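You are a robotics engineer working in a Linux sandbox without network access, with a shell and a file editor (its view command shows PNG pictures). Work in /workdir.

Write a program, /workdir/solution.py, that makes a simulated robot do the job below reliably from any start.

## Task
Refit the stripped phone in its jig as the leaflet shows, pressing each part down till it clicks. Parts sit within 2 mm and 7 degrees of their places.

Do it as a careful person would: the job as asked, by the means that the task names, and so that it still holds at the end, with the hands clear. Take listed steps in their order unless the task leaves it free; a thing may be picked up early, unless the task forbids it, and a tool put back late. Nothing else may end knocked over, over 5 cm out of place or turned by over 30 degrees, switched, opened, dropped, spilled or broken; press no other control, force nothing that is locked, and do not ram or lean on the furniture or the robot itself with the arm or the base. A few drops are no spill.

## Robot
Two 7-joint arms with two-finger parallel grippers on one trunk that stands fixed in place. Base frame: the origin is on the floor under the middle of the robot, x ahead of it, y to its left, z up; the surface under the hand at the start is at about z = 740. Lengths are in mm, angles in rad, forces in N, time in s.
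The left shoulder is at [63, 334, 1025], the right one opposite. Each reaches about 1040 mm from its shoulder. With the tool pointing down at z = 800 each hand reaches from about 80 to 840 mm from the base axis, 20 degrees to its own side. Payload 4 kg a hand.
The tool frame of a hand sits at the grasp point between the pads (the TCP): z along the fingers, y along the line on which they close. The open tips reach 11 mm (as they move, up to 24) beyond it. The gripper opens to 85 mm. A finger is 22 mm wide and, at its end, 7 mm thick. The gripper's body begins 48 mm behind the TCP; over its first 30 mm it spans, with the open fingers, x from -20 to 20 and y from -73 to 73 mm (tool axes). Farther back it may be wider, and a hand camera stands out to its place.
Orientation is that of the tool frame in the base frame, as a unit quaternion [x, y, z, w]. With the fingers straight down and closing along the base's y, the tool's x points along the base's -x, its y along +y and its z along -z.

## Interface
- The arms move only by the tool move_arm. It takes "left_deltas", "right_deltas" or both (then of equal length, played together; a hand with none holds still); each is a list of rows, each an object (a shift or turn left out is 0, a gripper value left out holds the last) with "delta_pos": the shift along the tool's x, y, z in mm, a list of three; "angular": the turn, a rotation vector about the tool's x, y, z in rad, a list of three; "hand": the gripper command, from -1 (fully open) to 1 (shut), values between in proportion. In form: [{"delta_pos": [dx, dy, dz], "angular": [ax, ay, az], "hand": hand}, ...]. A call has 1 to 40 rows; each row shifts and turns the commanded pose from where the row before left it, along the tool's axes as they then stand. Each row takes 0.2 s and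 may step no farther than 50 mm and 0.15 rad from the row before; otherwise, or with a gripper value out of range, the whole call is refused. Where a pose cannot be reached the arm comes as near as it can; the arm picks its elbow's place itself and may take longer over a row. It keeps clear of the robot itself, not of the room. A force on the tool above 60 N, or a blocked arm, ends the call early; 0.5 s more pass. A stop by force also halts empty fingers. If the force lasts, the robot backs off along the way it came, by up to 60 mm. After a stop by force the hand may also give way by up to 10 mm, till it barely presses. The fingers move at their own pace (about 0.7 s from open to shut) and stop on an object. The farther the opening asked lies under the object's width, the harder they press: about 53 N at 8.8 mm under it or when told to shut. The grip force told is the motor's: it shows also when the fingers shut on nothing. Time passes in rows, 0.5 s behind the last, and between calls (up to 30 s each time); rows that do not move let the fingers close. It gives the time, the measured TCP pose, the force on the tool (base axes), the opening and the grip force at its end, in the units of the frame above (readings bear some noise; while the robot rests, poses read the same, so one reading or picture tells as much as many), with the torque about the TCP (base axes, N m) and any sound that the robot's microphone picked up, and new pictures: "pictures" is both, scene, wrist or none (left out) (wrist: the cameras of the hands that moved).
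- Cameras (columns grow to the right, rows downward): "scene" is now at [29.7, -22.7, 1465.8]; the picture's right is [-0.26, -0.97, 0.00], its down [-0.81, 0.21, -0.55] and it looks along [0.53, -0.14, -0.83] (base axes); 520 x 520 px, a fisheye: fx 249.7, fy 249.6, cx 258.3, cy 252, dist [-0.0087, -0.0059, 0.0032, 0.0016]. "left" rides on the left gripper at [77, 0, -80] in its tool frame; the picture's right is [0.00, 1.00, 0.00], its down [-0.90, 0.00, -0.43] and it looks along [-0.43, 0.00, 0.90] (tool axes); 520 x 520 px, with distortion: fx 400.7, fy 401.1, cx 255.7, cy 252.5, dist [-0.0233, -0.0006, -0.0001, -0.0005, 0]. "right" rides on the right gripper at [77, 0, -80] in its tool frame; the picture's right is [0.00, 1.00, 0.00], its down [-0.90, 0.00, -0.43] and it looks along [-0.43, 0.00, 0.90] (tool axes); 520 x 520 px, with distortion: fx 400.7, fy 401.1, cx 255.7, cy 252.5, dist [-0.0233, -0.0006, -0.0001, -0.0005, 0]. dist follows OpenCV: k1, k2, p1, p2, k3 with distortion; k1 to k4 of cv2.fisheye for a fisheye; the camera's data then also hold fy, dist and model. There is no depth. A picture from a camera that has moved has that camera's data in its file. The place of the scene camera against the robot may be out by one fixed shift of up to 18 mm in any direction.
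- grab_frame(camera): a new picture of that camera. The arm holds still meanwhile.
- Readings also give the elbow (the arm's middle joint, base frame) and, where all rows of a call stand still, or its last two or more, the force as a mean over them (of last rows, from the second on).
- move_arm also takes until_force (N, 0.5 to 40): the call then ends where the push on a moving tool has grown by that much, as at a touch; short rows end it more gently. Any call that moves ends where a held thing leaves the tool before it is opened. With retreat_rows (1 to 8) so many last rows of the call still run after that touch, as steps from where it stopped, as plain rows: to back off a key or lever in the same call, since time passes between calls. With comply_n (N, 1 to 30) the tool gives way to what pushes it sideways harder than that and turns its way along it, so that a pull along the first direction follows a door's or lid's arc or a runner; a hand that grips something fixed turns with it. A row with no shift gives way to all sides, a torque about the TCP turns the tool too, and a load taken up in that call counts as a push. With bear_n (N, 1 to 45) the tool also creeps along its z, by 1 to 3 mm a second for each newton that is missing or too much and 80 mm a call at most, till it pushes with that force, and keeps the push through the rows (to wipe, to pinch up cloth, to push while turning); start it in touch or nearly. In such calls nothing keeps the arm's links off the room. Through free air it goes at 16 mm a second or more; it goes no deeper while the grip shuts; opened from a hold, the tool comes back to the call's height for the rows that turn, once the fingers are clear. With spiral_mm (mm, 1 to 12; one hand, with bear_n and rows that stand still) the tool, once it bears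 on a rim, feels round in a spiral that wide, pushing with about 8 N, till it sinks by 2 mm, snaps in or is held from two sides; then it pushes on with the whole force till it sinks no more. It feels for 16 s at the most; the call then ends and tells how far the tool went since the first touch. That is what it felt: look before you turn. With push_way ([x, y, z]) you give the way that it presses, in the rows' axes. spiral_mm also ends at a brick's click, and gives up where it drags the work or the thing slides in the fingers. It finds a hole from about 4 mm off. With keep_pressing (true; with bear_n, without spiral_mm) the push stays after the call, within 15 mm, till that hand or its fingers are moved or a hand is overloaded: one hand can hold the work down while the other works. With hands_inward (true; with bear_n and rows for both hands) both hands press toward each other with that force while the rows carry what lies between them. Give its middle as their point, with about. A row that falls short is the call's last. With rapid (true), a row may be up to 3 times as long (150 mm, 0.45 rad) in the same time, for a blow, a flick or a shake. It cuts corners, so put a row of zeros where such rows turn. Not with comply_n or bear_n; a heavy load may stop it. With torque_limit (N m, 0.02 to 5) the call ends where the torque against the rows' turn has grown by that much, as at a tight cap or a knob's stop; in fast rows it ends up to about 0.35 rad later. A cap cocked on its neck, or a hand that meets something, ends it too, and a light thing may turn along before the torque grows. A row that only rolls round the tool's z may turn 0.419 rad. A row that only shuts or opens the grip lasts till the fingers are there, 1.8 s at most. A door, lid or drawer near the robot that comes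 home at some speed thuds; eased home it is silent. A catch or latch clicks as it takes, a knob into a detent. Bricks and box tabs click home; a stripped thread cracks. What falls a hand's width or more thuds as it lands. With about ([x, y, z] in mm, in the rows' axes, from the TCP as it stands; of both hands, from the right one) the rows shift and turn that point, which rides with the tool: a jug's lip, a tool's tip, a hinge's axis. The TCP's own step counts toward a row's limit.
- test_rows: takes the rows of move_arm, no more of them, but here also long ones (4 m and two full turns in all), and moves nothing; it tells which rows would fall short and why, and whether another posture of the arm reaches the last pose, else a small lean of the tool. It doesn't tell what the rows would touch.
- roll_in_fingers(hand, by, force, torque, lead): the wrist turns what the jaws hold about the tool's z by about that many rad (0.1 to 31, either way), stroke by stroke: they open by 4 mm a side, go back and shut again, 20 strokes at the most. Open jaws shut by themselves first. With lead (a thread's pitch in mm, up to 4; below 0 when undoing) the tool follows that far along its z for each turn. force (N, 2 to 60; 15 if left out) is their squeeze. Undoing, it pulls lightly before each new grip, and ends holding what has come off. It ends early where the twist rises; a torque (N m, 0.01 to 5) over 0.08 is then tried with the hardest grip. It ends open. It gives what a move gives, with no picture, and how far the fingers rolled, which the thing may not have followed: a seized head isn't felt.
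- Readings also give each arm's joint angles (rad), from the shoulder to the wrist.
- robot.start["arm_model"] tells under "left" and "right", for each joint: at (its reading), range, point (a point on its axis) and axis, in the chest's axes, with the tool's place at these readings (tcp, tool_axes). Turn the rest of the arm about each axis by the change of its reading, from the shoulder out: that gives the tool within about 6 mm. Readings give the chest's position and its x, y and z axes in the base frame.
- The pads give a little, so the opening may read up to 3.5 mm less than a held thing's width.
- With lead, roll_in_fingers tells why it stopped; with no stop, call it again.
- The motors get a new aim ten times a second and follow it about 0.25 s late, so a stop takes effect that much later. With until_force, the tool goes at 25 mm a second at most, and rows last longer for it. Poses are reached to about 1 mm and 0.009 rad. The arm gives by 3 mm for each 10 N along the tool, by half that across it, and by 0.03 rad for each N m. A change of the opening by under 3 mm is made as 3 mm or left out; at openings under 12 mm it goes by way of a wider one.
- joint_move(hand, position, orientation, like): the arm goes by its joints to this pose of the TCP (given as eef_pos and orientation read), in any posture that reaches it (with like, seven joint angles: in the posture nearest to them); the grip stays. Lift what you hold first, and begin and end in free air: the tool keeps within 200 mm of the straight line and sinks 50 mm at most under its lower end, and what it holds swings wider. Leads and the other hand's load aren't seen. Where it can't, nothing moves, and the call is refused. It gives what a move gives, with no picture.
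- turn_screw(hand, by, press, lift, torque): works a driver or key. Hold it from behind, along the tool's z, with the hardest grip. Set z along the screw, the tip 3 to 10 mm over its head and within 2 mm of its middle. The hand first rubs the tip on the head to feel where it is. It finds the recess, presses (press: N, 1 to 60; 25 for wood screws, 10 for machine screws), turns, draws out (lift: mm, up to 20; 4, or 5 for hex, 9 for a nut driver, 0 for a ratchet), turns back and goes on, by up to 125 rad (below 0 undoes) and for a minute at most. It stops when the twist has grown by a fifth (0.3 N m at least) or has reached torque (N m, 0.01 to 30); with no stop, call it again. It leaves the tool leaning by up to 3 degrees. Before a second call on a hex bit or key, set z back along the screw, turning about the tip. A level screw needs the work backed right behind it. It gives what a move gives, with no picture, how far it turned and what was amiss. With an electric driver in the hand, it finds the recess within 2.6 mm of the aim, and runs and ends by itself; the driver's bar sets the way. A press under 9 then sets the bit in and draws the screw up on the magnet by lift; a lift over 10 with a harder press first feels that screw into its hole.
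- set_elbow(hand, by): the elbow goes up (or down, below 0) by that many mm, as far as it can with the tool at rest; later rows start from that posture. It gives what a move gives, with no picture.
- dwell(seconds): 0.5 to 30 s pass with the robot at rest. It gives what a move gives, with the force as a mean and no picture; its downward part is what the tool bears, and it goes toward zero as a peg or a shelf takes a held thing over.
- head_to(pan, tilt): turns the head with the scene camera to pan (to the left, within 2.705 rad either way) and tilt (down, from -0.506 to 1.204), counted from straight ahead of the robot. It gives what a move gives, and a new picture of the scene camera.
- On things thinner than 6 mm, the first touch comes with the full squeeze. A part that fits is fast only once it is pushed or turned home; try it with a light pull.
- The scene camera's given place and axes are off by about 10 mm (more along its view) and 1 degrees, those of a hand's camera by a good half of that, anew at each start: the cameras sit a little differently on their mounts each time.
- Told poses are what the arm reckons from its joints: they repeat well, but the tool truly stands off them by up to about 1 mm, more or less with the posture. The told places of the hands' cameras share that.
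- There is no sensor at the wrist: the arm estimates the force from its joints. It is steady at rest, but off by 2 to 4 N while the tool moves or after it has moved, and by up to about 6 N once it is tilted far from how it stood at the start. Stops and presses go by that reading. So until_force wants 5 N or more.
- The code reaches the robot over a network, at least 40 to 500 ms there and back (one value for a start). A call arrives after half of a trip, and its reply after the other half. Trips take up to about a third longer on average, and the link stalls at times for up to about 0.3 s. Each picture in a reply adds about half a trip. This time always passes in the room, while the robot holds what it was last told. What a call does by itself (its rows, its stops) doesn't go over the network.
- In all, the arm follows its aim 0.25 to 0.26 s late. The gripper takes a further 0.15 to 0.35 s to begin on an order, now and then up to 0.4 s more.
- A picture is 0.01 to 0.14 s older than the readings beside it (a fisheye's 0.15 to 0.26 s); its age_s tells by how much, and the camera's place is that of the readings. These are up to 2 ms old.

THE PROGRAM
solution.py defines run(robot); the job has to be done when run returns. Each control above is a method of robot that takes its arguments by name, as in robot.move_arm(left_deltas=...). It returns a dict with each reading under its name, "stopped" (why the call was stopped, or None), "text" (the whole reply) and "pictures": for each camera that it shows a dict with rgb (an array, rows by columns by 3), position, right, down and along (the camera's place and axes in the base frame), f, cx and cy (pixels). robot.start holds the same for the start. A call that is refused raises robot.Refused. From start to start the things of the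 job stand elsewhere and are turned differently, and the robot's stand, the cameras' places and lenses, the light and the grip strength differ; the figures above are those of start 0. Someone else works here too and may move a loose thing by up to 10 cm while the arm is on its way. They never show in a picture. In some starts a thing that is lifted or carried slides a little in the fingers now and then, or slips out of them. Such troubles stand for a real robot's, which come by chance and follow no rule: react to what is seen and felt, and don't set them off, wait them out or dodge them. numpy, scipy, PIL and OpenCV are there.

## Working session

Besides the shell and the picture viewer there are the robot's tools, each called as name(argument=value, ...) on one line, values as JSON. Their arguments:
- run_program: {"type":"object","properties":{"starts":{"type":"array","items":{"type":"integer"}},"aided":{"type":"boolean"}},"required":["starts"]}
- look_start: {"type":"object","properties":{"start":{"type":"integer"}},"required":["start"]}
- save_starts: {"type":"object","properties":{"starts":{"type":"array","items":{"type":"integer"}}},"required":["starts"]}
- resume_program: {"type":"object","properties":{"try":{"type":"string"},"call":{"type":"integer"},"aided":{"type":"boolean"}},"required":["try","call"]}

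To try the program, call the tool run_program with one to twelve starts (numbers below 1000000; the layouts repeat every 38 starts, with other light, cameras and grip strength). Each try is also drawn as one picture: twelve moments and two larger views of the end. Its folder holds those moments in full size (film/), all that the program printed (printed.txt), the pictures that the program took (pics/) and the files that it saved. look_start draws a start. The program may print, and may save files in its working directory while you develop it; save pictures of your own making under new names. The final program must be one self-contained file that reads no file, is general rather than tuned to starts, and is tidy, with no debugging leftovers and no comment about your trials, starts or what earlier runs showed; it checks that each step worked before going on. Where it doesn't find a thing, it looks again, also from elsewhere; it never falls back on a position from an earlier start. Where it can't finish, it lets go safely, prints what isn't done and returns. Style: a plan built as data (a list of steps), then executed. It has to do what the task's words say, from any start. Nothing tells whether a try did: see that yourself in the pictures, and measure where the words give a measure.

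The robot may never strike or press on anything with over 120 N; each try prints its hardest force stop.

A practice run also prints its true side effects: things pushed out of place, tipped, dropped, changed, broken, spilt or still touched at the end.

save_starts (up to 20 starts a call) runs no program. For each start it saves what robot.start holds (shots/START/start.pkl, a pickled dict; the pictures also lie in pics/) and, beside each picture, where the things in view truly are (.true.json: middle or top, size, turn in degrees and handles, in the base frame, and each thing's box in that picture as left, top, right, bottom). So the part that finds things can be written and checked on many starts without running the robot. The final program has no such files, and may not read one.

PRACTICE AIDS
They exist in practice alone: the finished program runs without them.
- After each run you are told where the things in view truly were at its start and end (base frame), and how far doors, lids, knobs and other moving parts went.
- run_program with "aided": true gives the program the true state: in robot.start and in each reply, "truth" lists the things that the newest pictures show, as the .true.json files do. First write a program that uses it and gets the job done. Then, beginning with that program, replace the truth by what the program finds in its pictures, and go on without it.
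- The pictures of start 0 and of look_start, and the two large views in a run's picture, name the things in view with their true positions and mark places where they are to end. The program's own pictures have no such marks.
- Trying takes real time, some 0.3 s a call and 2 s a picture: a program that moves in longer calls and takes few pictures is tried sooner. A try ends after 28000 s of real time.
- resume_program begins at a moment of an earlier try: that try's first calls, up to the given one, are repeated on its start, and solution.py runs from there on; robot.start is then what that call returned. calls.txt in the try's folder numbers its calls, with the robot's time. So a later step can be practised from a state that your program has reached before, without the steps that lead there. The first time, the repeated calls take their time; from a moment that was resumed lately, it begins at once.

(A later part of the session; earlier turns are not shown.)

```bash
cd /workdir; cat dev/src/00_head.py dev/src/10_shape.py dev/src/15_models.py dev/src/17_plan.py
```

```text
"""Refit the stripped phone in its jig, part by part, in the leaflet's order.

Every thing is known by a small model made of coloured blocks.  The hand cameras
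are calibrated on the phone and on the fingers, a survey finds the parts, and each
one is measured from close by, picked, measured again in the fingers against its
pocket, set in and pressed till it clicks.  Parts that lie askew, upside down or
too far out are first laid flat on a free spot of the mat.
Lengths are in mm, angles in rad, forces in N; poses are 4 x 4 matrices.
"""
import math
from collections import namedtuple
from functools import cached_property, lru_cache
from itertools import product

import cv2
import numpy as np
from scipy.spatial.transform import Rotation

PI = math.pi
UP = np.array([0.0, 0.0, 1.0])


# ---------------------------------------------------------------- poses

def pose(shift=(0, 0, 0), turn=(0, 0, 0)):
    """The pose with this shift and this rotation vector."""
    result = np.eye(4)
    result[:3, :3] = cv2.Rodrigues(np.array(turn, float))[0]
    result[:3, 3] = shift
    return result


def flat(x, y, z, yaw=0.0):
    return pose((x, y, z), (0, 0, yaw))


def nudge(values):
    """A small change of pose, given as three shifts and three turns."""
    return pose(values[:3], values[3:6])


def inverse(frame):
    return np.linalg.inv(frame)


def carry(frame, points):
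    return np.asarray(points, float) @ frame[:3, :3].T + frame[:3, 3]


def turn_of(frame):
    return Rotation.from_matrix(frame[:3, :3]).as_rotvec()


def yaw_of(frame):
    return math.atan2(frame[1, 0], frame[0, 0])


def tilt_of(frame):
    return math.acos(np.clip(frame[2, 2], -1, 1))


def wrap(angle, period=2 * PI):
    return (angle + period / 2) % period - period / 2


def norm(vectors):
    return np.linalg.norm(vectors, axis=-1)


# ---------------------------------------------------------------- shapes

Piece = namedtuple("Piece", "colour outline low high solid")


def prism(colour, outline, z):
    """A solid over this range of heights; with a single height, a mark painted on a face."""
    low, high = z if isinstance(z, tuple) else (z, z)
    return Piece(colour, np.array(outline, float), low, high, high > low)


def block(colour, x, y, z):
    return prism(colour, [(x[0], y[0]), (x[1], y[0]), (x[1], y[1]), (x[0], y[1])], z)


def disc(colour, x, y, radius, z):
    angles = np.arange(16) * PI / 8
    return prism(colour, np.c_[np.cos(angles), np.sin(angles)] * radius * 1.02 + (x, y), z)


def span(middle, size):
    return middle - size / 2, middle + size / 2


class Boxes:
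    """Solid boxes, each given by its lower and upper corner in one frame."""

    def __init__(self, corners):
        self.corners = np.array(corners, float).reshape(-1, 2, 3)

    @property
    def vertices(self):
        """The eight corners of each box."""
        return np.stack([self.corners[:, ends, (0, 1, 2)] for ends in np.ndindex(2, 2, 2)], 1)

    def hide(self, points, eye, margin):
        """Which points the boxes, grown by the margin, hide from the eye."""
        ray = (eye - points + 1e-9)[:, None]
        one = (self.corners[:, 0] - margin - points[:, None]) / ray
        two = (self.corners[:, 1] + margin - points[:, None]) / ray
        enter, leave = np.minimum(one, two).max(2), np.maximum(one, two).min(2)
        return ((enter < leave) & (leave > 0) & (enter < 1)).any(1)

    def skin(self, step):
        """Points spread over the faces of the boxes."""
        points = []
        for low, high in self.corners:
            axes = [np.linspace(a, b, 2 + int((b - a) / step)) for a, b in zip(low, high)]
            grid = np.stack(np.meshgrid(*axes), -1).reshape(-1, 3)
            points.append(grid[(np.isclose(grid, low) | np.isclose(grid, high)).any(1)])
        return np.concatenate(points)


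class Shape:
    """A thing made of pieces, with its origin under its middle; later pieces cover earlier ones."""

    def __init__(self, *pieces, rounding=0.0, symmetry=1, grounds=("mat", "grey", "beige")):
        self.pieces, self.rounding, self.symmetry, self.grounds = pieces, rounding, symmetry, grounds
        self.colours = sorted({piece.colour for piece in pieces})
        self.solids = Boxes([[(*p.outline.min(0), p.low), (*p.outline.max(0), p.high)] for p in pieces if p.solid])
        corners = np.concatenate([p.outline for p in pieces])
        self.low, self.high = corners.min(0), corners.max(0)
        self.size = self.high - self.low
        self.height = max(p.high for p in pieces)
        index, height = self.top(self.low + self.size * np.mgrid[0.025:1:0.05, 0.025:1:0.05].reshape(2, -1).T)
        self.face = height[index >= 0].mean()

    def top(self, places):
        """The uppermost piece at each place (-1: none) and its height."""
        index, height = np.full(len(places), -1), np.full(len(places), -1e3)
        for number, piece in enumerate(self.pieces):
            side = np.roll(piece.outline, -1, 0) - piece.outline
            away = places[:, None] - piece.outline
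            inside = (side[:, 0] * away[..., 1] >= side[:, 1] * away[..., 0]).all(1) & (piece.high >= height - 0.01)
            index[inside], height[inside] = number, piece.high
        return index, height

    @cached_property
    def paint(self):
        """Points on the top, clear of its edges, and their colours."""
        places = self.low + self.size * np.mgrid[0.02:1:0.04, 0.02:1:0.04].reshape(2, -1).T
        index, height = self.top(places)
        clear = (index >= 0) & np.all([self.top(places + way)[0] == index for way in 0.5 * np.r_[np.eye(2), -np.eye(2)]], 0)
        return np.c_[places, height][clear], np.array([self.pieces[number].colour for number in index[clear]])

    @cached_property
    def tumbled(self):
        """The thing upside down and on its broad sides: each as a shape, with the thing's own pose in that shape's frame."""
        turns = [(PI, 0, 0)] + [np.roll((side * PI / 2, 0, 0), axis) * (1, 1, 0) for axis in (0, 1) for side in (-1, 1)
                                if self.size[1 - axis] < 4 * self.height and (side > 0 or self.symmetry == 1)]
        result = []
        for turn in turns:
            corners = np.sort(carry(pose(turn=turn), self.solids.corners), 1)
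            shift = -np.r_[(corners[:, 0, :2].min(0) + corners[:, 1, :2].max(0)) / 2, corners[:, 0, 2].min()]
            pieces = [block(piece.colour, *map(tuple, box.T))
                      for piece, box in zip([piece for piece in self.pieces if piece.solid], corners + shift)]
            result.append((Shape(*sorted(pieces, key=lambda piece: piece.high), rounding=self.rounding), pose(shift, turn)))
        return result

    @cached_property
    def edges(self):
        """Points on the edges, their directions, their weights and the step of colour across them."""
        step = max(0.8, self.size.sum() / 110)
        rows = []
        for number, piece in enumerate(self.pieces):
            for start, end in zip(piece.outline, np.roll(piece.outline, -1, 0)):
                length = norm(end - start)
                along = (end - start) / length
                out = np.array([along[1], -along[0]])
                spare = min(max(0.7, self.rounding), length / 2) if len(piece.outline) == 4 else length / 2
                places = start + along * np.linspace(spare, length - spare, 1 + int((length - 2 * spare) / step))[:, None]
                inner, outer = self.top(places - 0.2 * out), self.top(places + 0.2 * out)
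                for place, own, other, level in zip(places, inner[0], outer[0], outer[1]):
                    beside = self.pieces[other].colour if other >= 0 and abs(level - piece.high) < 0.9 else None
                    if own != number or beside == piece.colour or not (beside or piece.solid) or level > piece.high:
                        continue
                    change = np.subtract(COLOURS[piece.colour][0], COLOURS[beside][0]) if beside else np.zeros(3)
                    rows.append([*place, piece.high, *along, 0, 1.0, *change / max(norm(change), 1e-9)])
                    if piece.high - piece.low > 1.5 and level <= piece.low + 0.1:
                        rows.append([*place, piece.low, *along, 0, 0.25, 0, 0, 0])
        rows = np.array(rows)
        return rows[:, :3], rows[:, 3:6], rows[:, 6], rows[:, 7:]

    @lru_cache(maxsize=None)
    def pattern(self, cell):
        """The look from above as weights on a chart's layers: one for each colour, two for edges."""
        rim = max(2.5, 1.5 * cell)
        half = int((norm(np.maximum(-self.low, self.high)) + 2 * rim) / cell)
        fine = (np.arange(3 * (2 * half + 1)) - 3 * half - 1) * cell / 3
        index = self.top(np.stack(np.meshgrid(fine, fine), -1).reshape(-1, 2))[0].reshape(len(fine), -1)
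        away = cv2.distanceTransform((index < 0).astype(np.uint8), cv2.DIST_L2, 3) * cell / 3
        layers = []
        for colour in self.colours:
            own = np.isin(index, [n for n, piece in enumerate(self.pieces) if piece.colour == colour])
            near = cv2.distanceTransform((~own).astype(np.uint8), cv2.DIST_L2, 3) * cell / 3
            ring = (away > 0.5 * rim) & (near < 1.8 * rim)
            layers.append((own / max(own.sum(), 1) ** 0.5, ring))
        inside, outside = sum(own.sum() for own, _ in layers), sum(ring.sum() for _, ring in layers)
        layers = [cv2.resize(own / inside - 0.6 * ring / outside, (2 * half + 1,) * 2, interpolation=cv2.INTER_AREA) * 9
                  for own, ring in layers]
        points, along, weight, _ = (values[self.edges[2] == 1] for values in self.edges)
        columns, rows = np.round(points[:, :2] / cell + half).astype(int).T
        for part in (along[:, 1] ** 2 - along[:, 0] ** 2, -2 * along[:, 0] * along[:, 1]):
            layers.append(np.zeros_like(layers[0]))
            np.add.at(layers[-1], (rows, columns), part / len(points))
        return np.dstack(layers).astype(np.float32)

    def turned_pattern(self, cell, yaw):
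        layers = self.pattern(cell)
        half = len(layers) // 2
        spin = cv2.getRotationMatrix2D((half, half), -math.degrees(yaw), 1)
        layers = np.dstack([cv2.warpAffine(layer, spin, layer.shape) for layer in np.moveaxis(layers, 2, 0)])
        layers[..., -2:] = layers[..., -2:] @ flat(0, 0, 0, 2 * yaw)[:2, :2].T
        return layers


# ---------------------------------------------------------------- the hand

CAMERA_MOUNT = np.array([[0, -0.9025, -0.4308, 77], [1, 0, 0, 0], [0, -0.4308, 0.9025, -80], [0, 0, 0, 1]])


def tip_depth(opening):
    """How far the finger tips reach beyond the TCP: they swing on links 57.5 mm long."""
    return math.sqrt(57.5 ** 2 - (opening / 2 - 5.5) ** 2) - 33.0


@lru_cache(maxsize=None)
def gripper(opening):
    """The fingers and their links, in the tool's frame."""
    half, tip = opening / 2, tip_depth(opening)
    one = [[(-11, half, tip - 37.5), (11, half + 7, tip)],
           [(-8, half + 7, tip - 37.5), (8, half + 13, tip - 4)],
           [(-19, half - 2, tip - 60), (19, half + 31, tip - 34)]]
    return Boxes(one + [[(low[0], -high[1], low[2]), (high[0], -low[1], high[2])] for low, high in one])


@lru_cache(maxsize=None)
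def hand_skin(opening, play):
    """Points on the hand's outside, with the fingers anywhere between this opening and a wider one."""
    narrow, wide = gripper(opening).corners, gripper(opening + play).corners
    swept = np.stack([np.minimum(narrow, wide)[:, 0], np.maximum(narrow, wide)[:, 1]], 1)
    pads = Boxes(swept[[0, 1, 3, 4]]).skin(2.5)
    body = Boxes([*swept[[2, 5]], [(-20, -68, -80), (20, 68, -48)], [(-52, -45, -120), (45, 45, -48)],
                  [(40, -22, -115), (97, 22, -70)], [(-48, -48, -260), (85, 48, -120)]])
    return np.r_[pads[pads[:, 2] > tip_depth(opening) - 11], body.skin(16)]


class Fingers:
    """The outline of the finger pads against the table, as the hand's camera sees it."""
    solids = Boxes([])

    def __init__(self, opening):
        half, tip = opening / 2, tip_depth(opening)
        rows = []
        for side in (-1, 1):
            rows += [(-10.6, side * half, z, 0, 0, side) for z in np.arange(tip - 26, tip - 5)]
            rows += [(x, side * half, tip, side, 0, 0) for x in np.arange(-6, 7)]
            rows += [(10.2, side * (half + y), tip - 1.3, 0, 1, 0) for y in np.arange(1.5, 5.6, 0.4)]
        rows = np.array(rows, float)
        self.edges = rows[:, :3], rows[:, 3:], np.ones(len(rows)), np.full((len(rows), 3), 0.58)


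# ---------------------------------------------------------------- the things

# Each colour with how far its brightness and its saturation may stray, on a log scale.
COLOURS = {
    "mat": ((100, 135, 115), 0.35, 0.05), "grey": ((150, 150, 155), 0.3, 0.04), "beige": ((190, 170, 130), 0.3, 0.05),
    "floor": ((115, 115, 118), 0.35, 0.06), "tape": ((185, 180, 165), 0.25, 0.06), "copper": ((175, 110, 65), 0.3, 0.15),
    "pink": ((195, 140, 155), 0.3, 0.08), "gold": ((205, 180, 105), 0.3, 0.17), "red": ((165, 76, 68), 0.3, 0.17),
    "rim": ((200, 200, 200), 0.3, 0.06), "black": ((57, 58, 57), 0.35, 0.06), "silver": ((192, 196, 192), 0.28, 0.05),
    "teal": ((55, 125, 130), 0.3, 0.22), "purple": ((118, 85, 166), 0.3, 0.15), "green": ((48, 103, 62), 0.35, 0.2),
    "blue": ((58, 85, 135), 0.35, 0.17), "yellow": ((200, 162, 58), 0.3, 0.25), "orange": ((215, 122, 52), 0.3, 0.25),
    "paper": ((195, 198, 178), 0.25, 0.04),
}


def contacts(x, y):
    return [block("gold", span(x + side * 1.38, 1.85), span(y, 3.2), 0) for side in (-1, 1)]


def border(colour, x, y, width, z):
    """Four marks that run round a rectangle's middle, x and y from it, and leave out its corners."""
    return ([block(colour, (-71, 71), span(side * (y + width / 2), width), z) for side in (-1, 1)]
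            + [block(colour, span(side * (x + width / 2), width), (-30, 30), z) for side in (-1, 1)])


PHONE = Shape(
    block("floor", (-75, 75), (-34, 34), 0), *border("red", 80.5, 39.5, 6, -0.5),
    *border("rim", 76.8, 35.8, 1.2, 2.2), *border("black", 78, 37, 1.5, 2.2),
    block("tape", (-18, 36), (10.4, 19.6), 0), block("tape", (-18, 36), (-19.6, -10.4), 0),
    block("copper", (-60.8, -38.6), (-29, -1), 0), block("pink", (-57.3, -48.1), (-16.7, -7.5), 0),
    *contacts(-60, 22), *contacts(-43, 22), *contacts(-70.5, -13), *contacts(60, 21.5), *contacts(60, 3), *contacts(60, -19),
    rounding=1.5, grounds=("mat",))


def slab(colour, length, width, z):
    return block(colour, span(0, length), span(0, width), z)


def socket(x, y):
    """The black walls round a plug's place on a board."""
    return ([block("black", span(x + side * 4.2, 0.7), span(y, 14), (1, 2.3)) for side in (-1, 1)]
            + [block("black", span(x, 7.7), span(y + side * 6.65, 0.7), (1, 2.3)) for side in (-1, 1)]
            + [block("gold", span(x, 1.8), span(y, 9.6), 1.3)])


def pedestals(colour, *spots):
    return [block(colour, span(x, length), span(y, width), (5, 12)) for x, y, length, width in spots]


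GREY_BOARD = Shape(
    slab("grey", 180, 170, (0, 5)),
    *pedestals("grey", (-60.3, 55, 7, 15), (0, 55, 10, 10), (60, 55, 12, 12), (-45, -5, 26, 14), (50, -25, 30, 30), (-45, -60, 9, 19)),
    rounding=10, grounds=("mat",))
BEIGE_BOARD = Shape(
    slab("beige", 190, 210, (0, 5)),
    *pedestals("beige", (-70, -60, 15, 8), (-5, -55, 22, 22), (65, -55, 20, 16), (-30, 18, 56, 46), (-44, 85, 7, 10), (44, 85, 7, 10)),
    rounding=10, grounds=("mat",))

JIG = Shape(
    slab("black", 234, 24, (-20, -15.5)), slab("black", 190, 99, (-20, -4)), slab("red", 174, 92, (-4, 0)),
    *[block("silver", span(side * 107, 9), (-4.5, 4.5), (-16, -13)) for side in (-1, 1)],
    *[block("rim", (-78, 78), span(side * 36.2, 1.6), (0, 2.2)) for side in (-1, 1)],
    *[block("rim", span(side * 77.2, 1.6), (-37, 37), (0, 2.2)) for side in (-1, 1)],
    *[block("gold", span(x, 4), span(22, 4), (0, 9)) for x in (-72.4, -32)])
LEAFLET_FOOT = Shape(block("paper", (-210, 210), (0, 12), (0, 1)), grounds=("mat",))
LEAFLET = Shape(*[block("paper", (-213, 213), (0.51 * z, 200), (z, z + 6)) for z in range(0, 270, 6)])

SMALL_CAMERA = Shape(slab("teal", 11.7, 11.7, (0, 4.8)), disc("black", 0, 0, 4.35, 5.3), symmetry=4)
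LARGE_CAMERA = Shape(slab("silver", 14.5, 14.5, (0, 5.6)), disc("black", 0, 0, 5.35, 6.3), symmetry=4)
BUZZER = Shape(slab("silver", 17.8, 8.8, (0, 4.8)), slab("purple", 12.3, 6.8, 4.9), symmetry=2)
EARPIECE = Shape(slab("red", 6.9, 17.8, (0, 4.8)), slab("black", 3.6, 12.8, 5), rounding=1.2, symmetry=2)
MAIN_BOARD = Shape(
    slab("green", 35.8, 35.8, (0, 1)), block("silver", (-17.1, -0.3), (-17.25, 17.25), (1, 4.3)),
    block("black", (4.6, 12.4), (10, 17), (1, 2.4)), *socket(11.3, -4))
CLAMP = Shape(
    *[block("yellow", (-16.85, 16.85), span(side * 7.3, 2.8), (0, 5.2)) for side in (-1, 1)],
    *[block("yellow", span(side * 15.42, 2.86), (-5.9, 5.9), (3, 5.2)) for side in (-1, 1)],
    *[disc("yellow", side * 20.25, 0, 3.4, (4, 5.2)) for side in (-1, 1)], symmetry=2)
SPEAKER = Shape(slab("black", 23.8, 19.8, (0, 5.4)), slab("silver", 16.2, 12.1, 5.7), rounding=1.2, symmetry=2)
CHARGING_BOARD = Shape(
    slab("blue", 26, 26, (0, 1)), block("black", (1.8, 12.7), (8.6, 12.7), (1, 4.2)),
    block("black", (1.8, 12.7), (-12.7, -4.7), (1, 4.2)), block("silver", (4.1, 12.6), (-1.3, 6.9), (1, 4.3)), *socket(-5.8, 0))
BATTERY = Shape(
    slab("black", 63.3, 53.6, (0, 5)), block("yellow", (-31.4, -21.2), (-26.1, 26.1), 5),
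    block("silver", (6.1, 28.8), (-23, -14), 5))
RIBBON = Shape(
    slab("orange", 81.4, 11.1, (4, 4.5)), *[block("black", span(side * 44.1, 6.8), (-5.9, 5.9), (0, 4.3)) for side in (-1, 1)],
    *[block("silver", span(side * 44.1, 6.1), (-5.45, 5.45), 4.5) for side in (-1, 1)], symmetry=2)
PLUG_GUARD = Shape(
    *[block("silver", (-5.5, 5.5), span(side * 8.85, 0.8), (0, 4.6)) for side in (-1, 1)], slab("silver", 11, 18.5, (4.6, 5.2)),
    *[disc("black", 0, y, 0.8, 5.2) for y in (-5, 0, 5)], symmetry=2)
# ---------------------------------------------------------------- the plan

# Two opposite faces to hold a part by: turned about its z from closing along its y, they lie 'width' apart,
# are 'length' long about 'middle' and span the heights 'low' to 'high'.
Grip = namedtuple("Grip", "turn middle length width low high")
# Where to press, in the part's frame, and how far the fingers stand apart for it.
Press = namedtuple("Press", "x y opening")
# The seat is where the part's foot ends, in the phone's frame; 'drop' is from how high it may be let go there.
Step = namedtuple("Step", "name shape seat grips presses drop")

PLAN = [
    Step("small camera", SMALL_CAMERA, (-43, 22, 0), [Grip(0, 0, 11.8, 11.8, 0, 4.8)], [Press(-3, 0, 0)], 1.2),
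    Step("large camera", LARGE_CAMERA, (-60, 22, 0), [Grip(0, 0, 14.5, 14.5, 0, 5.6)], [Press(3, 0, 0)], 1.2),
    Step("buzzer", BUZZER, (60, 3, 0), [Grip(0, 0, 17.8, 8.8, 0, 4.8), Grip(PI / 2, 0, 8.8, 17.8, 0, 4.8)],
         [Press(0, 0, 0)], 1.2),
    Step("earpiece", EARPIECE, (-70.5, -13, 0), [Grip(0, 0, 6.9, 17.8, 0, 4.8), Grip(PI / 2, 0, 17.8, 6.9, 0, 4.8)],
         [Press(0, 0, 0)], 1.2),
    Step("main board", MAIN_BOARD, (-45.5, -15, 0), [Grip(0, -8.7, 16.8, 34.5, 0.3, 4.3)], [Press(-3.5, 0, 0)], 1.2),
    Step("camera clamp", CLAMP, (-52.2, 22, 2.3), [Grip(0, 0, 33.7, 17.4, 0, 5.2)], [Press(0, 0, 8)], 1.2),
    Step("speaker", SPEAKER, (60, 21.5, 0), [Grip(PI / 2, 0, 19.8, 23.8, 0, 5.4), Grip(0, 0, 23.8, 19.8, 0, 5.4)],
         [Press(0, 0, 0)], 1.2),
    Step("charging board", CHARGING_BOARD, (60, -19, 0), [Grip(0, 7.2, 10.9, 25.4, 0.4, 4.2)], [Press(7, 0, 0)], 3.8),
    Step("battery", BATTERY, (9, 0, 0), [Grip(0, 0, 63.3, 53.6, 0, 5)],
         [Press(0, 0, 0), Press(18, 0, 0), Press(-18, 0, 0)], 1.2),
    Step("ribbon", RIBBON, (10, -19, 1.6), [Grip(0, -44.1, 6.8, 11.8, 0, 4.4)],
         [Press(0, 0, 0), Press(-44.1, 0, 0), Press(44.1, 0, 0)], 2.5),
    Step("plug guard", PLUG_GUARD, (-34.2, -19, 1.9), [Grip(0, 0, 11, 18.5, 0, 5.2)], [Press(0, 0, 0)], 2.5),
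]
# Parts that are easy to tell, or may lie over others, are looked for first.
SEARCH_ORDER = [RIBBON, BATTERY, MAIN_BOARD, CLAMP, SPEAKER, CHARGING_BOARD, LARGE_CAMERA, SMALL_CAMERA, EARPIECE,
                BUZZER, PLUG_GUARD]

PROUD = 1.1       # how far a part that is set in stands above its seat till it is pressed
CLEAR = 14.0      # the height over the phone's floor at which the hand and its load travel
MOST_MOVES, MOST_SEARCHES = 24, 3     # for one part
```

```bash
cd /workdir; cat dev/src/20_picture.py dev/src/25_finding.py dev/src/27_bench.py
```

```text
# ---------------------------------------------------------------- pictures

def sample(image, pixels):
    """The image's values at these pixels; 0 outside it."""
    spots = np.ascontiguousarray(pixels, np.float32).reshape(-1, 2)
    count = len(spots)
    spots = np.concatenate([spots, np.zeros((-count % 512, 2), np.float32)]).reshape(-1, 512, 2)
    values = cv2.remap(image, spots, None, cv2.INTER_LINEAR)
    return values.reshape(-1, *image.shape[2:])[:count].reshape(*pixels.shape[:-1], *image.shape[2:])


class Camera:
    """What is learnt about a hand camera: how it truly sits, how its told place is off, its colour cast."""

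    def __init__(self):
        self.offset, self.drifts, self.gain = np.eye(4), [], np.ones(3, np.float32)

    @property
    def fingers(self):
        """The tool's pose in the camera's frame."""
        return inverse(CAMERA_MOUNT @ self.offset)


class Picture:
    def __init__(self, data, camera, opening):
        self.data, self.camera, self.opening = data, camera, opening
        left, _, right = np.linalg.svd(np.c_[data["right"], data["down"], data["along"]])
        self.told = pose(data["position"])
        self.told[:3, :3] = left @ right

    @property
    @lru_cache(maxsize=6)
    def image(self):
        return cv2.GaussianBlur(self.data["rgb"].astype(np.float32), (0, 0), 0.6) * self.camera.gain

    @property
    def frame(self):
        return pose(-np.mean(self.camera.drifts[:12], 0)) @ self.told @ self.camera.offset

    def pixels(self, points):
        """Where points given in the camera's frame show."""
        depth = np.maximum(points[..., 2], 1.0)
        x, y = np.clip(points[..., 0] / depth, -2, 2), np.clip(points[..., 1] / depth, -2, 2)
        k1, k2, p1, p2, k3 = self.data["dist"]
        r = x * x + y * y
        bend = 1 + r * (k1 + r * (k2 + r * k3))
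        return np.stack([self.data["f"] * (x * bend + 2 * p1 * x * y + p2 * (r + 2 * x * x)) + self.data["cx"],
                         self.data["fy"] * (y * bend + p1 * (r + 2 * y * y) + 2 * p2 * x * y) + self.data["cy"]], -1)

    def within(self, pixels, border):
        return ((pixels > border) & (pixels < np.array(self.image.shape[1::-1]) - 1 - border)).all(-1)

    def hidden(self, points, things=()):
        """Which points, given in the camera's frame, lie behind the gripper or one of the things (shape, pose)."""
        screens = [(gripper(round(self.opening, 1)), inverse(self.camera.fingers), 0.7)]
        screens += [(shape.solids, inverse(place) @ self.frame, 0.0) for shape, place in things]
        hidden = np.zeros(len(points), bool)
        for boxes, frame, margin in screens:
            local, bounds = carry(frame, points), Boxes([boxes.corners.min((0, 1)), boxes.corners.max((0, 1))])
            near = np.flatnonzero(bounds.hide(local, frame[:3, 3], margin))
            for first in range(0, len(near), 3000):
                batch = near[first:first + 3000]
                hidden[batch] |= boxes.hide(local[batch], frame[:3, 3], margin)
        return hidden


def tones(rgb):
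    """Brightness and two measures of hue, on a log scale."""
    red, green, blue = np.moveaxis(np.log(np.asarray(rgb, np.float32) + 15), -1, 0)
    return np.stack([(red + green + blue) / 3, red - green, blue - green], -1)


def agreement(values, colour):
    """How well tones agree with a colour, from 0 to 1."""
    rgb, light, fade = COLOURS[colour]
    own = tones(rgb)
    scale = np.float32([light, fade, min(fade, 0.05 + 0.06 * norm(own[1:]))])
    axes = pose(turn=(math.atan2(own[2], own[1]), 0, 0))[:3, :3].astype(np.float32)
    return 1 / (1 + (((values - own) @ axes / scale) ** 2).sum(-1) / 8) ** 2


class Chart:
    """Pictures laid out on a plane, a cell to a pixel; each cell comes from the picture that sees it best."""

    def __init__(self, pictures, plane, size, cell, cover=()):
        self.plane, self.cell = plane, cell
        self.axes = [np.arange(-int(s / 2 / cell), int(s / 2 / cell) + 1) * cell for s in size]
        grid = np.stack(np.meshgrid(*self.axes, 0.0), -1).reshape(-1, 3)
        rgb, nearest = np.zeros((len(grid), 3), np.float32), np.full(len(grid), np.inf)
        for picture in pictures:
            points = carry(inverse(picture.frame) @ plane, grid)
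            pixels, distance = picture.pixels(points), norm(points)
            use = np.flatnonzero(picture.within(pixels, 1) & (distance < nearest))
            use = use[~picture.hidden(points[use], cover)]
            if len(use):
                blur = 0.4 * cell * picture.data["f"] / np.median(distance[use])
                rgb[use], nearest[use] = sample(cv2.GaussianBlur(picture.image, (0, 0), blur), pixels[use]), distance[use]
        self.rgb = rgb.reshape(len(self.axes[1]), -1, 3)
        self.seen = np.isfinite(nearest).reshape(self.rgb.shape[:2])
        self.tones, self.matches = tones(self.rgb), {}

    def match(self, colour):
        if colour not in self.matches:
            self.matches[colour] = self.seen * agreement(self.tones, colour)
        return self.matches[colour]

    @cached_property
    def grain(self):
        """How strongly, and which way, the colour changes at each cell."""
        light = np.log(self.rgb + 40)
        dx, dy = cv2.Sobel(light, -1, 1, 0) / 8, cv2.Sobel(light, -1, 0, 1) / 8
        xx, yy, xy = (cv2.GaussianBlur((a * b).sum(2), (0, 0), 0.6) for a, b in ((dx, dx), (dy, dy), (dx, dy)))
        scale = cv2.erode(self.seen.astype(np.uint8), np.ones((5, 5))) / (xx + yy + 0.05 ** 2)
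        return [(xx - yy) * scale, 2 * xy * scale]

    def spot(self, shape, count=1, yaws=None):
        """The best places for a shape lying with its top in the plane, as (score, pose)."""
        if yaws is None:
            steps = max(6, round(norm(shape.size) * 1.2 / self.cell / shape.symmetry))
            yaws = np.arange(steps) * 2 * PI / shape.symmetry / steps
        ground = np.max([self.match(colour) for colour in shape.grounds], 0)
        layers = np.dstack([self.match(colour) - ground for colour in shape.colours] + self.grain).astype(np.float32)
        half = len(shape.pattern(self.cell)) // 2
        layers = np.pad(layers, ((half, half), (half, half), (0, 0)))
        best, turns, found = np.full(self.seen.shape, -9, np.float32), np.zeros(self.seen.shape), []
        for yaw in yaws:
            scores = cv2.matchTemplate(layers, shape.turned_pattern(self.cell, yaw), cv2.TM_CCORR)
            turns[scores > best], best = yaw, np.maximum(best, scores)
        for _ in range(count):
            row, column = np.unravel_index(best.argmax(), best.shape)
            place = flat(self.axes[0][column], self.axes[1][row], -shape.face, turns[row, column])
            found.append((float(best[row, column]), self.plane @ place))
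            cv2.circle(best, (int(column), int(row)), int(0.6 * shape.size.max() / self.cell), -9.0, -1)
        return found


def find_edges(picture, shape, seen, reach, cover=()):
    """Look for the shape's visible edges within reach (pixels) of where the pose 'seen' puts them.

    Gives the edges' points, their normals in the picture, where along these they were found,
    their weights, and their strengths (about 0 to 1)."""
    points, along, weight, change = shape.edges
    eye = inverse(seen)[:3, 3]
    in_camera = carry(seen, points)
    pixels = picture.pixels(in_camera)
    keep = picture.within(pixels, reach + 3) & ~shape.solids.hide(points, eye, -0.12)
    if not isinstance(shape, Fingers):
        keep &= ~picture.hidden(in_camera, [thing for thing in cover if thing[0] is not shape])
    points, weight, change, pixels = points[keep], weight[keep], change[keep], pixels[keep]
    way = picture.pixels(carry(seen, points + 0.5 * along[keep])) - pixels
    way /= norm(way)[:, None] + 1e-9
    normal = np.c_[way[:, 1], -way[:, 0]]
    if not len(points):
        return points, normal, weight, weight, weight
    steps = np.arange(-reach - 1.5, reach + 1.6, 0.5)
    line = pixels[:, None] + steps[:, None] * normal[:, None]
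    profile = sum(sample(picture.image, line + side * way[:, None]) for side in (-1, 0, 1)) / 3
    slope = profile[:, 4:] - profile[:, :-4]
    rise = np.where(change.any(1)[:, None], np.maximum((slope * change[:, None]).sum(2), 0), norm(slope))
    steps = steps[2:-2]
    peak = (rise[:, 1:-1] >= rise[:, :-2]) & (rise[:, 1:-1] > rise[:, 2:])
    merit = peak * np.sqrt(rise[:, 1:-1]) * np.exp(-0.5 * (steps[1:-1] / reach) ** 2)
    rows, best = np.arange(len(points)), merit.argmax(1) + 1
    before, at, after = rise[rows, best - 1], rise[rows, best], rise[rows, best + 1]
    shift = steps[best] + 0.25 * np.clip((before - after) / np.minimum(before - 2 * at + after, -1e-6), -1, 1)
    strength = peak.any(1) * at ** 2 / (at ** 2 + 14.0 ** 2)
    return points, normal, (pixels * normal).sum(1) + shift, weight, strength


def adjust(views, poses, spread, reaches=(4, 3, 2, 1.5), cover=()):
    """Fit unknowns, each within about its spread of 0, so that shapes lie on the edges in pictures.

    views lists (picture, shape); poses(values) gives each shape's pose in that picture's camera.
    Gives the values and, for each view, the share of the visible edges that is met."""
    spread = np.array(spread, float)
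    values = np.zeros(len(spread))
    for reach in reaches:
        found = [find_edges(picture, shape, seen, reach, cover) for (picture, shape), seen in zip(views, poses(values))]

        def misses(trial):
            return np.concatenate([(picture.pixels(carry(seen, points)) * normal).sum(1) - target for
                                   (picture, _), seen, (points, normal, target, _, _) in zip(views, poses(trial), found)])

        miss = misses(values)
        slopes = np.stack([misses(values + 1e-4 * unit * spread) - miss for unit in np.eye(len(spread))], 1) / 1e-4
        trust = np.concatenate([weight * strength for *_, weight, strength in found])
        change = np.zeros(len(spread))
        for _ in range(4):
            weighted = slopes.T * trust / (1 + ((miss + slopes @ change) / (0.3 * reach)) ** 2) ** 2
            change = -np.linalg.solve(weighted @ slopes + np.eye(len(spread)), weighted @ miss + values / spread)
        values = values + change * spread
    met = np.split(trust * np.exp(-0.5 * (misses(values) / 0.7) ** 2), np.cumsum([len(f[0]) for f in found])[:-1])
    return values, np.array([good.sum() / (f[3].sum() + 3) for good, f in zip(met, found)])


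# ---------------------------------------------------------------- finding things

def balance(camera, pictures):
    """Set the camera's gains so that the mat, which fills most of these pictures, gets its own colour."""
    rgb = np.concatenate([picture.data["rgb"][:320:4, ::4].reshape(-1, 3) for picture in pictures])
    _, red, blue = tones(rgb).T
    greenish = rgb[(red < -0.12) & (blue < 0.05) & (rgb[:, 1] > 40)]
    camera.gain = np.float32(COLOURS["mat"][0] / np.median(greenish if len(greenish) else rgb, 0))


def find_fingers(camera, pictures):
    """Place the camera roughly by the fingers, which alone stay dark in all these pictures.

    Gives the picture of the brightest values and the fingers' outline."""
    hand = Picture({**pictures[0].data, "rgb": np.max([p.data["rgb"] for p in pictures], 0)}, camera, pictures[0].opening)
    outline, nominal = Fingers(hand.opening), inverse(CAMERA_MOUNT)
    points = carry(nominal, outline.edges[0][::2])
    way = hand.pixels(carry(nominal, (outline.edges[0] + outline.edges[1])[::2])) - hand.pixels(points)
    outward = 3 * np.c_[way[:, 1], -way[:, 0]] / norm(way)[:, None]
    shifts = np.mgrid[-15:15.1, -15:15.1, -24:24.1:2].reshape(3, -1).T
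    pixels, light = hand.pixels(points + shifts[:, None]), np.minimum(hand.image.mean(2), 110)
    contrast = np.sqrt(np.maximum(sample(light, pixels + outward) - sample(light, pixels - outward), 0))
    camera.offset = pose(-shifts[(contrast * hand.within(pixels, 4)).sum(1).argmax()])
    return hand, outline


def calibrate(hand, pictures, phone):
    """Learn how a camera sits: its place from the fingers, its turn from close pictures of the phone.

    Gives the phone's pose and the smallest share of edges that is met."""
    camera = pictures[0].camera
    fingers = camera.fingers
    phone = Chart(pictures, phone, (220, 140), 1.0).spot(PHONE, yaws=np.arange(-10, 11) * 0.01)[0][1]

    def poses(values):
        camera.offset = inverse(fingers @ nudge(values) @ CAMERA_MOUNT)
        return [camera.fingers] + [inverse(picture.frame) @ phone @ nudge(values[6:]) for picture in pictures]

    values, shares = adjust([hand] + [(picture, PHONE) for picture in pictures], poses,
                            [2, 2, 2, .01, .01, .01, 2, 2, 2, .002, .002, .02], (8, 6, 4, 3, 2, 1.5, 1.5))
    poses(values)
    return phone @ nudge(values[6:]), shares.min()


Find = namedtuple("Find", "score place")
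NOTHING = Find(0.0, None)


def best_of(finds):
    return max(finds, key=lambda find: find.score, default=NOTHING)


def likeness(picture, shape, place, cover, shade=0.0):
    """How well the colours of the shape's top agree with the picture, and what share of the top shows.

    All colours together may be darker by the shade, or lighter by half of it."""
    points, colours = shape.paint
    seen = inverse(picture.frame) @ place
    pixels = picture.pixels(carry(seen, points))
    shown = picture.within(pixels, 2) & ~shape.solids.hide(points, inverse(seen)[:3, 3], -0.1)
    shown &= ~picture.hidden(carry(seen, points), [thing for thing in cover if thing[0] is not shape])
    values = sample(picture.image, pixels)
    areas = {colour: values[shown & (colours == colour)] for colour in shape.colours}
    found = {colour: tones(np.median(area, 0)) for colour, area in areas.items() if len(area) > 2}
    if not found:
        return 0.0, 0.0
    weights = [len(areas[colour]) ** 0.5 for colour in found]
    light = np.average([tone[0] - tones(COLOURS[colour][0])[0] for colour, tone in found.items()], weights=weights)
    light = (np.clip(light, -shade, shade / 2), 0, 0)
    return np.average([agreement(tone - light, colour) for colour, tone in found.items()], weights=weights), shown.mean()


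def fit_shape(pictures, shape, start, spread, cover, shade=0.4, reaches=(7, 5, 3.5, 2, 1.5)):
    """Fit a shape to pictures from a rough pose, and score the fit from 0 to 1."""
    frames = [inverse(picture.frame) for picture in pictures]
    values, shares = adjust([(picture, shape) for picture in pictures],
                            lambda values: [frame @ start @ nudge(values) for frame in frames], spread, reaches, cover)
    place = start @ nudge(values)
    colour, shown = np.array([likeness(picture, shape, place, cover, shade) for picture in pictures]).T
    edges = (shares * shown).sum() / (shown.sum() + 1e-9)
    return Find(edges * colour.max() ** 0.5 * min(1.0, shown.max() + 0.3), place)


def measure(pictures, shape, guess, cover, rests):
    """Find a part near a guess in close pictures, however it lies; rests(pose) tells where it can lie."""
    middle = carry(guess, (0, 0, shape.height / 2))
    size, cell = shape.size.max() + 50, max(0.6, shape.size.max() / 45)

    def starts(model, leans, rises=(0,)):
        spots = []
        for lean, rise, picture in product(leans, rises, pictures):
            plane = pose(middle + rise * UP, (*lean, 0)) @ pose(UP * (model.face - model.height / 2))
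            spots += Chart([picture], plane, (size, size), cell).spot(model)
        return [place for _, place in sorted(spots, key=lambda spot: -spot[0])[:8]]

    def fit(model, places, loose, own=np.eye(4)):
        finds = [fit_shape(pictures, model, place, [2, 2, 4, loose, loose, 0.1], cover) for place in places]
        return best_of(Find(score, place @ own) for score, place in finds if rests(place @ own))

    level = flat(*(middle - UP * shape.height / 2), yaw_of(guess))
    best = fit(shape, [level] + starts(shape, [(0, 0)]), 1e-3)
    if best.score < 0.55:
        best = best_of([best, fit(shape, starts(shape, [(0, 0)], (-6, 6)), 1e-3)])
    askew = fit(shape, [level if best is NOTHING else best.place] + [guess] * (0.07 < tilt_of(guess) < 1.1), 0.15)
    if best.score < 0.55 or askew.score > best.score + 0.05:
        leans = [tilt * np.array([math.cos(way), math.sin(way)]) for tilt in (0.3, 0.7) for way in np.arange(8) * PI / 4]
        askew = best_of([askew, fit(shape, starts(shape, leans), 0.15)])
        if askew.score > best.score + 0.05 and tilt_of(askew.place) > 0.07:
            best = askew
    if best.score < 0.4:
        for model, own in shape.tumbled:
            score, place = fit(model, starts(model, [(0, 0)]), 1e-3, own)
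            best = best_of([best, Find(score - 0.1, place)])
    return best
# ---------------------------------------------------------------- the table and what lies on it

class Relief:
    """The heights of things on the table, each grown by a millimetre."""
    CELL, CORNER, CELLS = 0.5, np.array([200.0, -600.0]), (1900, 2400)

    def __init__(self, things, table):
        self.table, self.heights = table, np.full(self.CELLS, table, np.float32)
        boxes = [box for shape, place in things for box in carry(place, shape.solids.vertices)]
        for box in sorted(boxes, key=lambda box: box[:, 2].max()):
            outline = cv2.convexHull(np.ascontiguousarray(self.cells(box)[:, ::-1]))
            cv2.fillConvexPoly(self.heights, outline, float(box[:, 2].max()))
        self.heights = cv2.dilate(self.heights, cv2.getStructuringElement(cv2.MORPH_ELLIPSE, (5, 5)))

    def cells(self, points):
        return np.clip((points[..., :2] - self.CORNER) / self.CELL + 0.5, 0, np.subtract(self.CELLS, 1)).astype(np.int32)

    def lift(self, points):
        """How far the points have to rise to be clear of everything."""
        cells = self.cells(points)
        return float((self.heights[cells[..., 0], cells[..., 1]] - points[..., 2]).max())

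    def free_spots(self, radius):
        """Places in front of the robot with bare mat for that radius around them."""
        room = cv2.distanceTransform((self.heights <= self.table + 0.5).astype(np.uint8), cv2.DIST_L2, 3) * self.CELL
        spots = np.mgrid[400:721:10.0, -400:401:10.0].reshape(2, -1).T
        return spots[room[tuple(self.cells(spots).T)] > radius]


class Bench:
    """What is known of the things on the table."""

    def __init__(self, phone):
        self.phone, self.table = phone, phone[2, 3] - 20
        self.stands, self.loose, self.leads, self.fitted = {}, {}, {}, []

    def seat(self, step):
        return self.phone @ pose(step.seat)

    @property
    def cover(self):
        """The things that may hide a part, as (shape, pose)."""
        leaflet = [(shape, place) for shape, place in self.stands.items() if shape is LEAFLET]
        return leaflet + list(self.loose.items()) + [(step.shape, self.seat(step)) for step in self.fitted]

    @property
    def supports(self):
        return [(JIG, self.phone)] + list(self.stands.items())

    def relief(self, without=()):
        parts = [(shape, place) for shape, place in self.cover if shape not in (LEAFLET, *without)]
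        return Relief(self.supports + parts, self.table)

    def levels(self, shape, place):
        """How far a part's lowest point stands over each of the surfaces under it, the highest surface first."""
        points = carry(place, shape.solids.skin(4))
        heights = np.full(len(points), self.table)
        for support, frame in self.supports + [(step.shape, self.seat(step)) for step in self.fitted]:
            if support is not LEAFLET:
                heights = np.maximum(heights, frame[2, 3] + support.top(carry(inverse(frame), points)[:, :2])[1])
        return np.unique(points[:, 2].min() - heights)

    def rests(self, shape, place):
        """Whether a part in this pose neither floats nor is sunk into what lies under it."""
        levels = self.levels(shape, place)
        return levels[0] < 4 and levels[-1] > -3

    def chart_stands(self, pictures):
        """Find the leaflet and the two boards."""
        chart = Chart(pictures, flat(680, 0, self.table + 2), (720, 1200), 3.0)
        self.stands = {}
        score, foot = chart.spot(LEAFLET_FOOT, yaws=np.arange(-0.6, 0.6, 0.012) - PI / 2)[0]
        if score > 1.1:
            self.stands[LEAFLET] = flat(*foot[:2, 3], self.table, yaw_of(foot))
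        for board in (GREY_BOARD, BEIGE_BOARD):
            score, place = chart.spot(board)[0]
            if score > 1.1:
                start = flat(*place[:2, 3], self.table, yaw_of(place))
                self.stands[board] = fit_shape(pictures, board, start, [3, 3, 0.01, 1e-5, 1e-5, 0.05], self.cover).place

    def chart_parts(self, pictures):
        """List the likely places of each part that is not fitted yet, the best first."""
        self.loose = {}
        spots = {shape: [] for shape in SEARCH_ORDER if all(shape is not step.shape for step in self.fitted)}
        for picture in pictures:
            frame, level = picture.frame, self.table + 10
            middle = frame[:3, 3] + frame[:3, 2] * (level - frame[2, 3]) / frame[2, 2]
            fine, coarse = (Chart([picture], flat(middle[0] + 20, middle[1], level), (380, 360), cell, self.cover)
                            for cell in (1.25, 2.5))
            for shape in spots:
                spots[shape] += [(*spot, picture) for spot in (coarse if shape.size.max() > 25 else fine).spot(shape, 4)]
        for shape in spots:
            self.leads[shape] = self.sift(shape, sorted(spots[shape], key=lambda spot: -spot[0]))
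            self.next_lead(shape)

    def sift(self, shape, spots):
        """Check the best spots (score, pose, picture) by edges and colours; gives the distinct ones that may be the part."""
        finds = []
        for _, place, picture in spots:
            if len(finds) < 20 and likeness(picture, shape, place, self.cover)[1] > 0.35:
                ray = place[:3, 3] - picture.frame[:3, 3]
                place = pose(-ray * self.levels(shape, place)[0] / ray[2]) @ place
                finds.append(fit_shape([picture], shape, place, [2, 2, 0.3, 1e-3, 1e-3, 0.1], self.cover, 0, (4, 3, 2, 1.5)))
        leads = []
        for score, place in sorted(finds, key=lambda find: -find.score):
            if score > 0.15 and all(norm(place[:2, 3] - lead.place[:2, 3]) > 15 for lead in leads):
                leads.append(Find(score, place))
        return leads[:3]

    def next_lead(self, shape):
        """Take the part to lie at the best place not yet looked at, if there is one."""
        self.loose.pop(shape, None)
        if self.leads[shape]:
            self.loose[shape] = self.leads[shape].pop(0).place

    def is_set_in(self, step):
        """Whether a loose part lies so near to its seat that a press takes it home."""
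        offset = inverse(self.seat(step)) @ self.loose[step.shape]
        swing = abs(wrap(yaw_of(offset), 2 * PI / step.shape.symmetry)) * step.shape.size.max() / 2
        return norm(offset[:2, 3]) < 1.3 and swing < 1.3 and tilt_of(offset) < 0.25

    def track_phone(self, picture, cover):
        """The phone's pose, by its own edges and those of the fitted parts: it has some play in its jig."""
        things = [(PHONE, np.eye(4))] + [(step.shape, pose(step.seat)) for step in self.fitted]
        frame = inverse(picture.frame) @ self.phone
        values, shares = adjust([(picture, shape) for shape, _ in things],
                                lambda values: [frame @ nudge(values) @ seat for _, seat in things],
                                [1.5, 1.5, 0.3, 1e-6, 1e-6, 0.015], (6, 4, 3, 2, 1.5), cover)
        return self.phone @ nudge(values) if shares.max() > 0.3 else self.phone

    def over_phone(self, place):
        return (abs(carry(inverse(self.phone), place[:3, 3])[:2]) < (80, 40)).all()

    def observe(self, shape, pictures):
        """Measure a loose part and its neighbours in close pictures; gives whether the part is there."""
        guess = self.loose[shape]
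        if self.over_phone(guess):
            self.phone = self.track_phone(pictures[-1], self.cover)
            for picture in pictures[:-1]:
                picture.told = self.phone @ inverse(self.track_phone(picture, self.cover)) @ picture.told
        score, place = measure(pictures, shape, guess, self.cover, lambda place: self.rests(shape, place))
        if score < 0.35:
            return False
        height = min(self.levels(shape, place), key=abs)
        if tilt_of(place) < 0.07 and abs(height) < 2.5 and not self.over_phone(place):
            level = flat(*place[:2, 3], place[2, 3] - 0.7 * height, yaw_of(place))
            place = fit_shape(pictures, shape, level, [1, 1, 1e-3, 1e-6, 1e-6, 0.05], self.cover, reaches=(3, 2, 1.5)).place
        self.loose[shape] = place
        for other, where in list(self.loose.items()):
            if other is not shape and norm((where - place)[:2, 3]) < other.size.max() / 2 + 50:
                score, where = fit_shape(pictures, other, where, [2, 2, 0.3, 1e-3, 1e-3, 0.05], self.cover)
                if score > 0.4:
                    self.loose[other] = where
        return True

    def observe_held(self, shape, held, picture):
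        """Measure how a part sits in the fingers, and the phone under it; gives the part's pose in the tool."""
        tool = picture.frame @ picture.camera.fingers
        expected, size = tool @ held, shape.size.max() + 24
        chart = Chart([picture], expected @ pose(shape.face * UP), (size, size), max(0.5, size / 100))
        score, place = best_of(fit_shape([picture], shape, start, [1, 1, 0.03, 0.01, 0.01, 0.05], self.cover, 1.2)
                               for start in (expected, chart.spot(shape, yaws=[0.0])[0][1]))
        if score < 0.25:
            raise Trouble("the part does not sit in the fingers as it should")
        self.phone = self.track_phone(picture, self.cover + [(shape, place)])
        return inverse(tool) @ place
```

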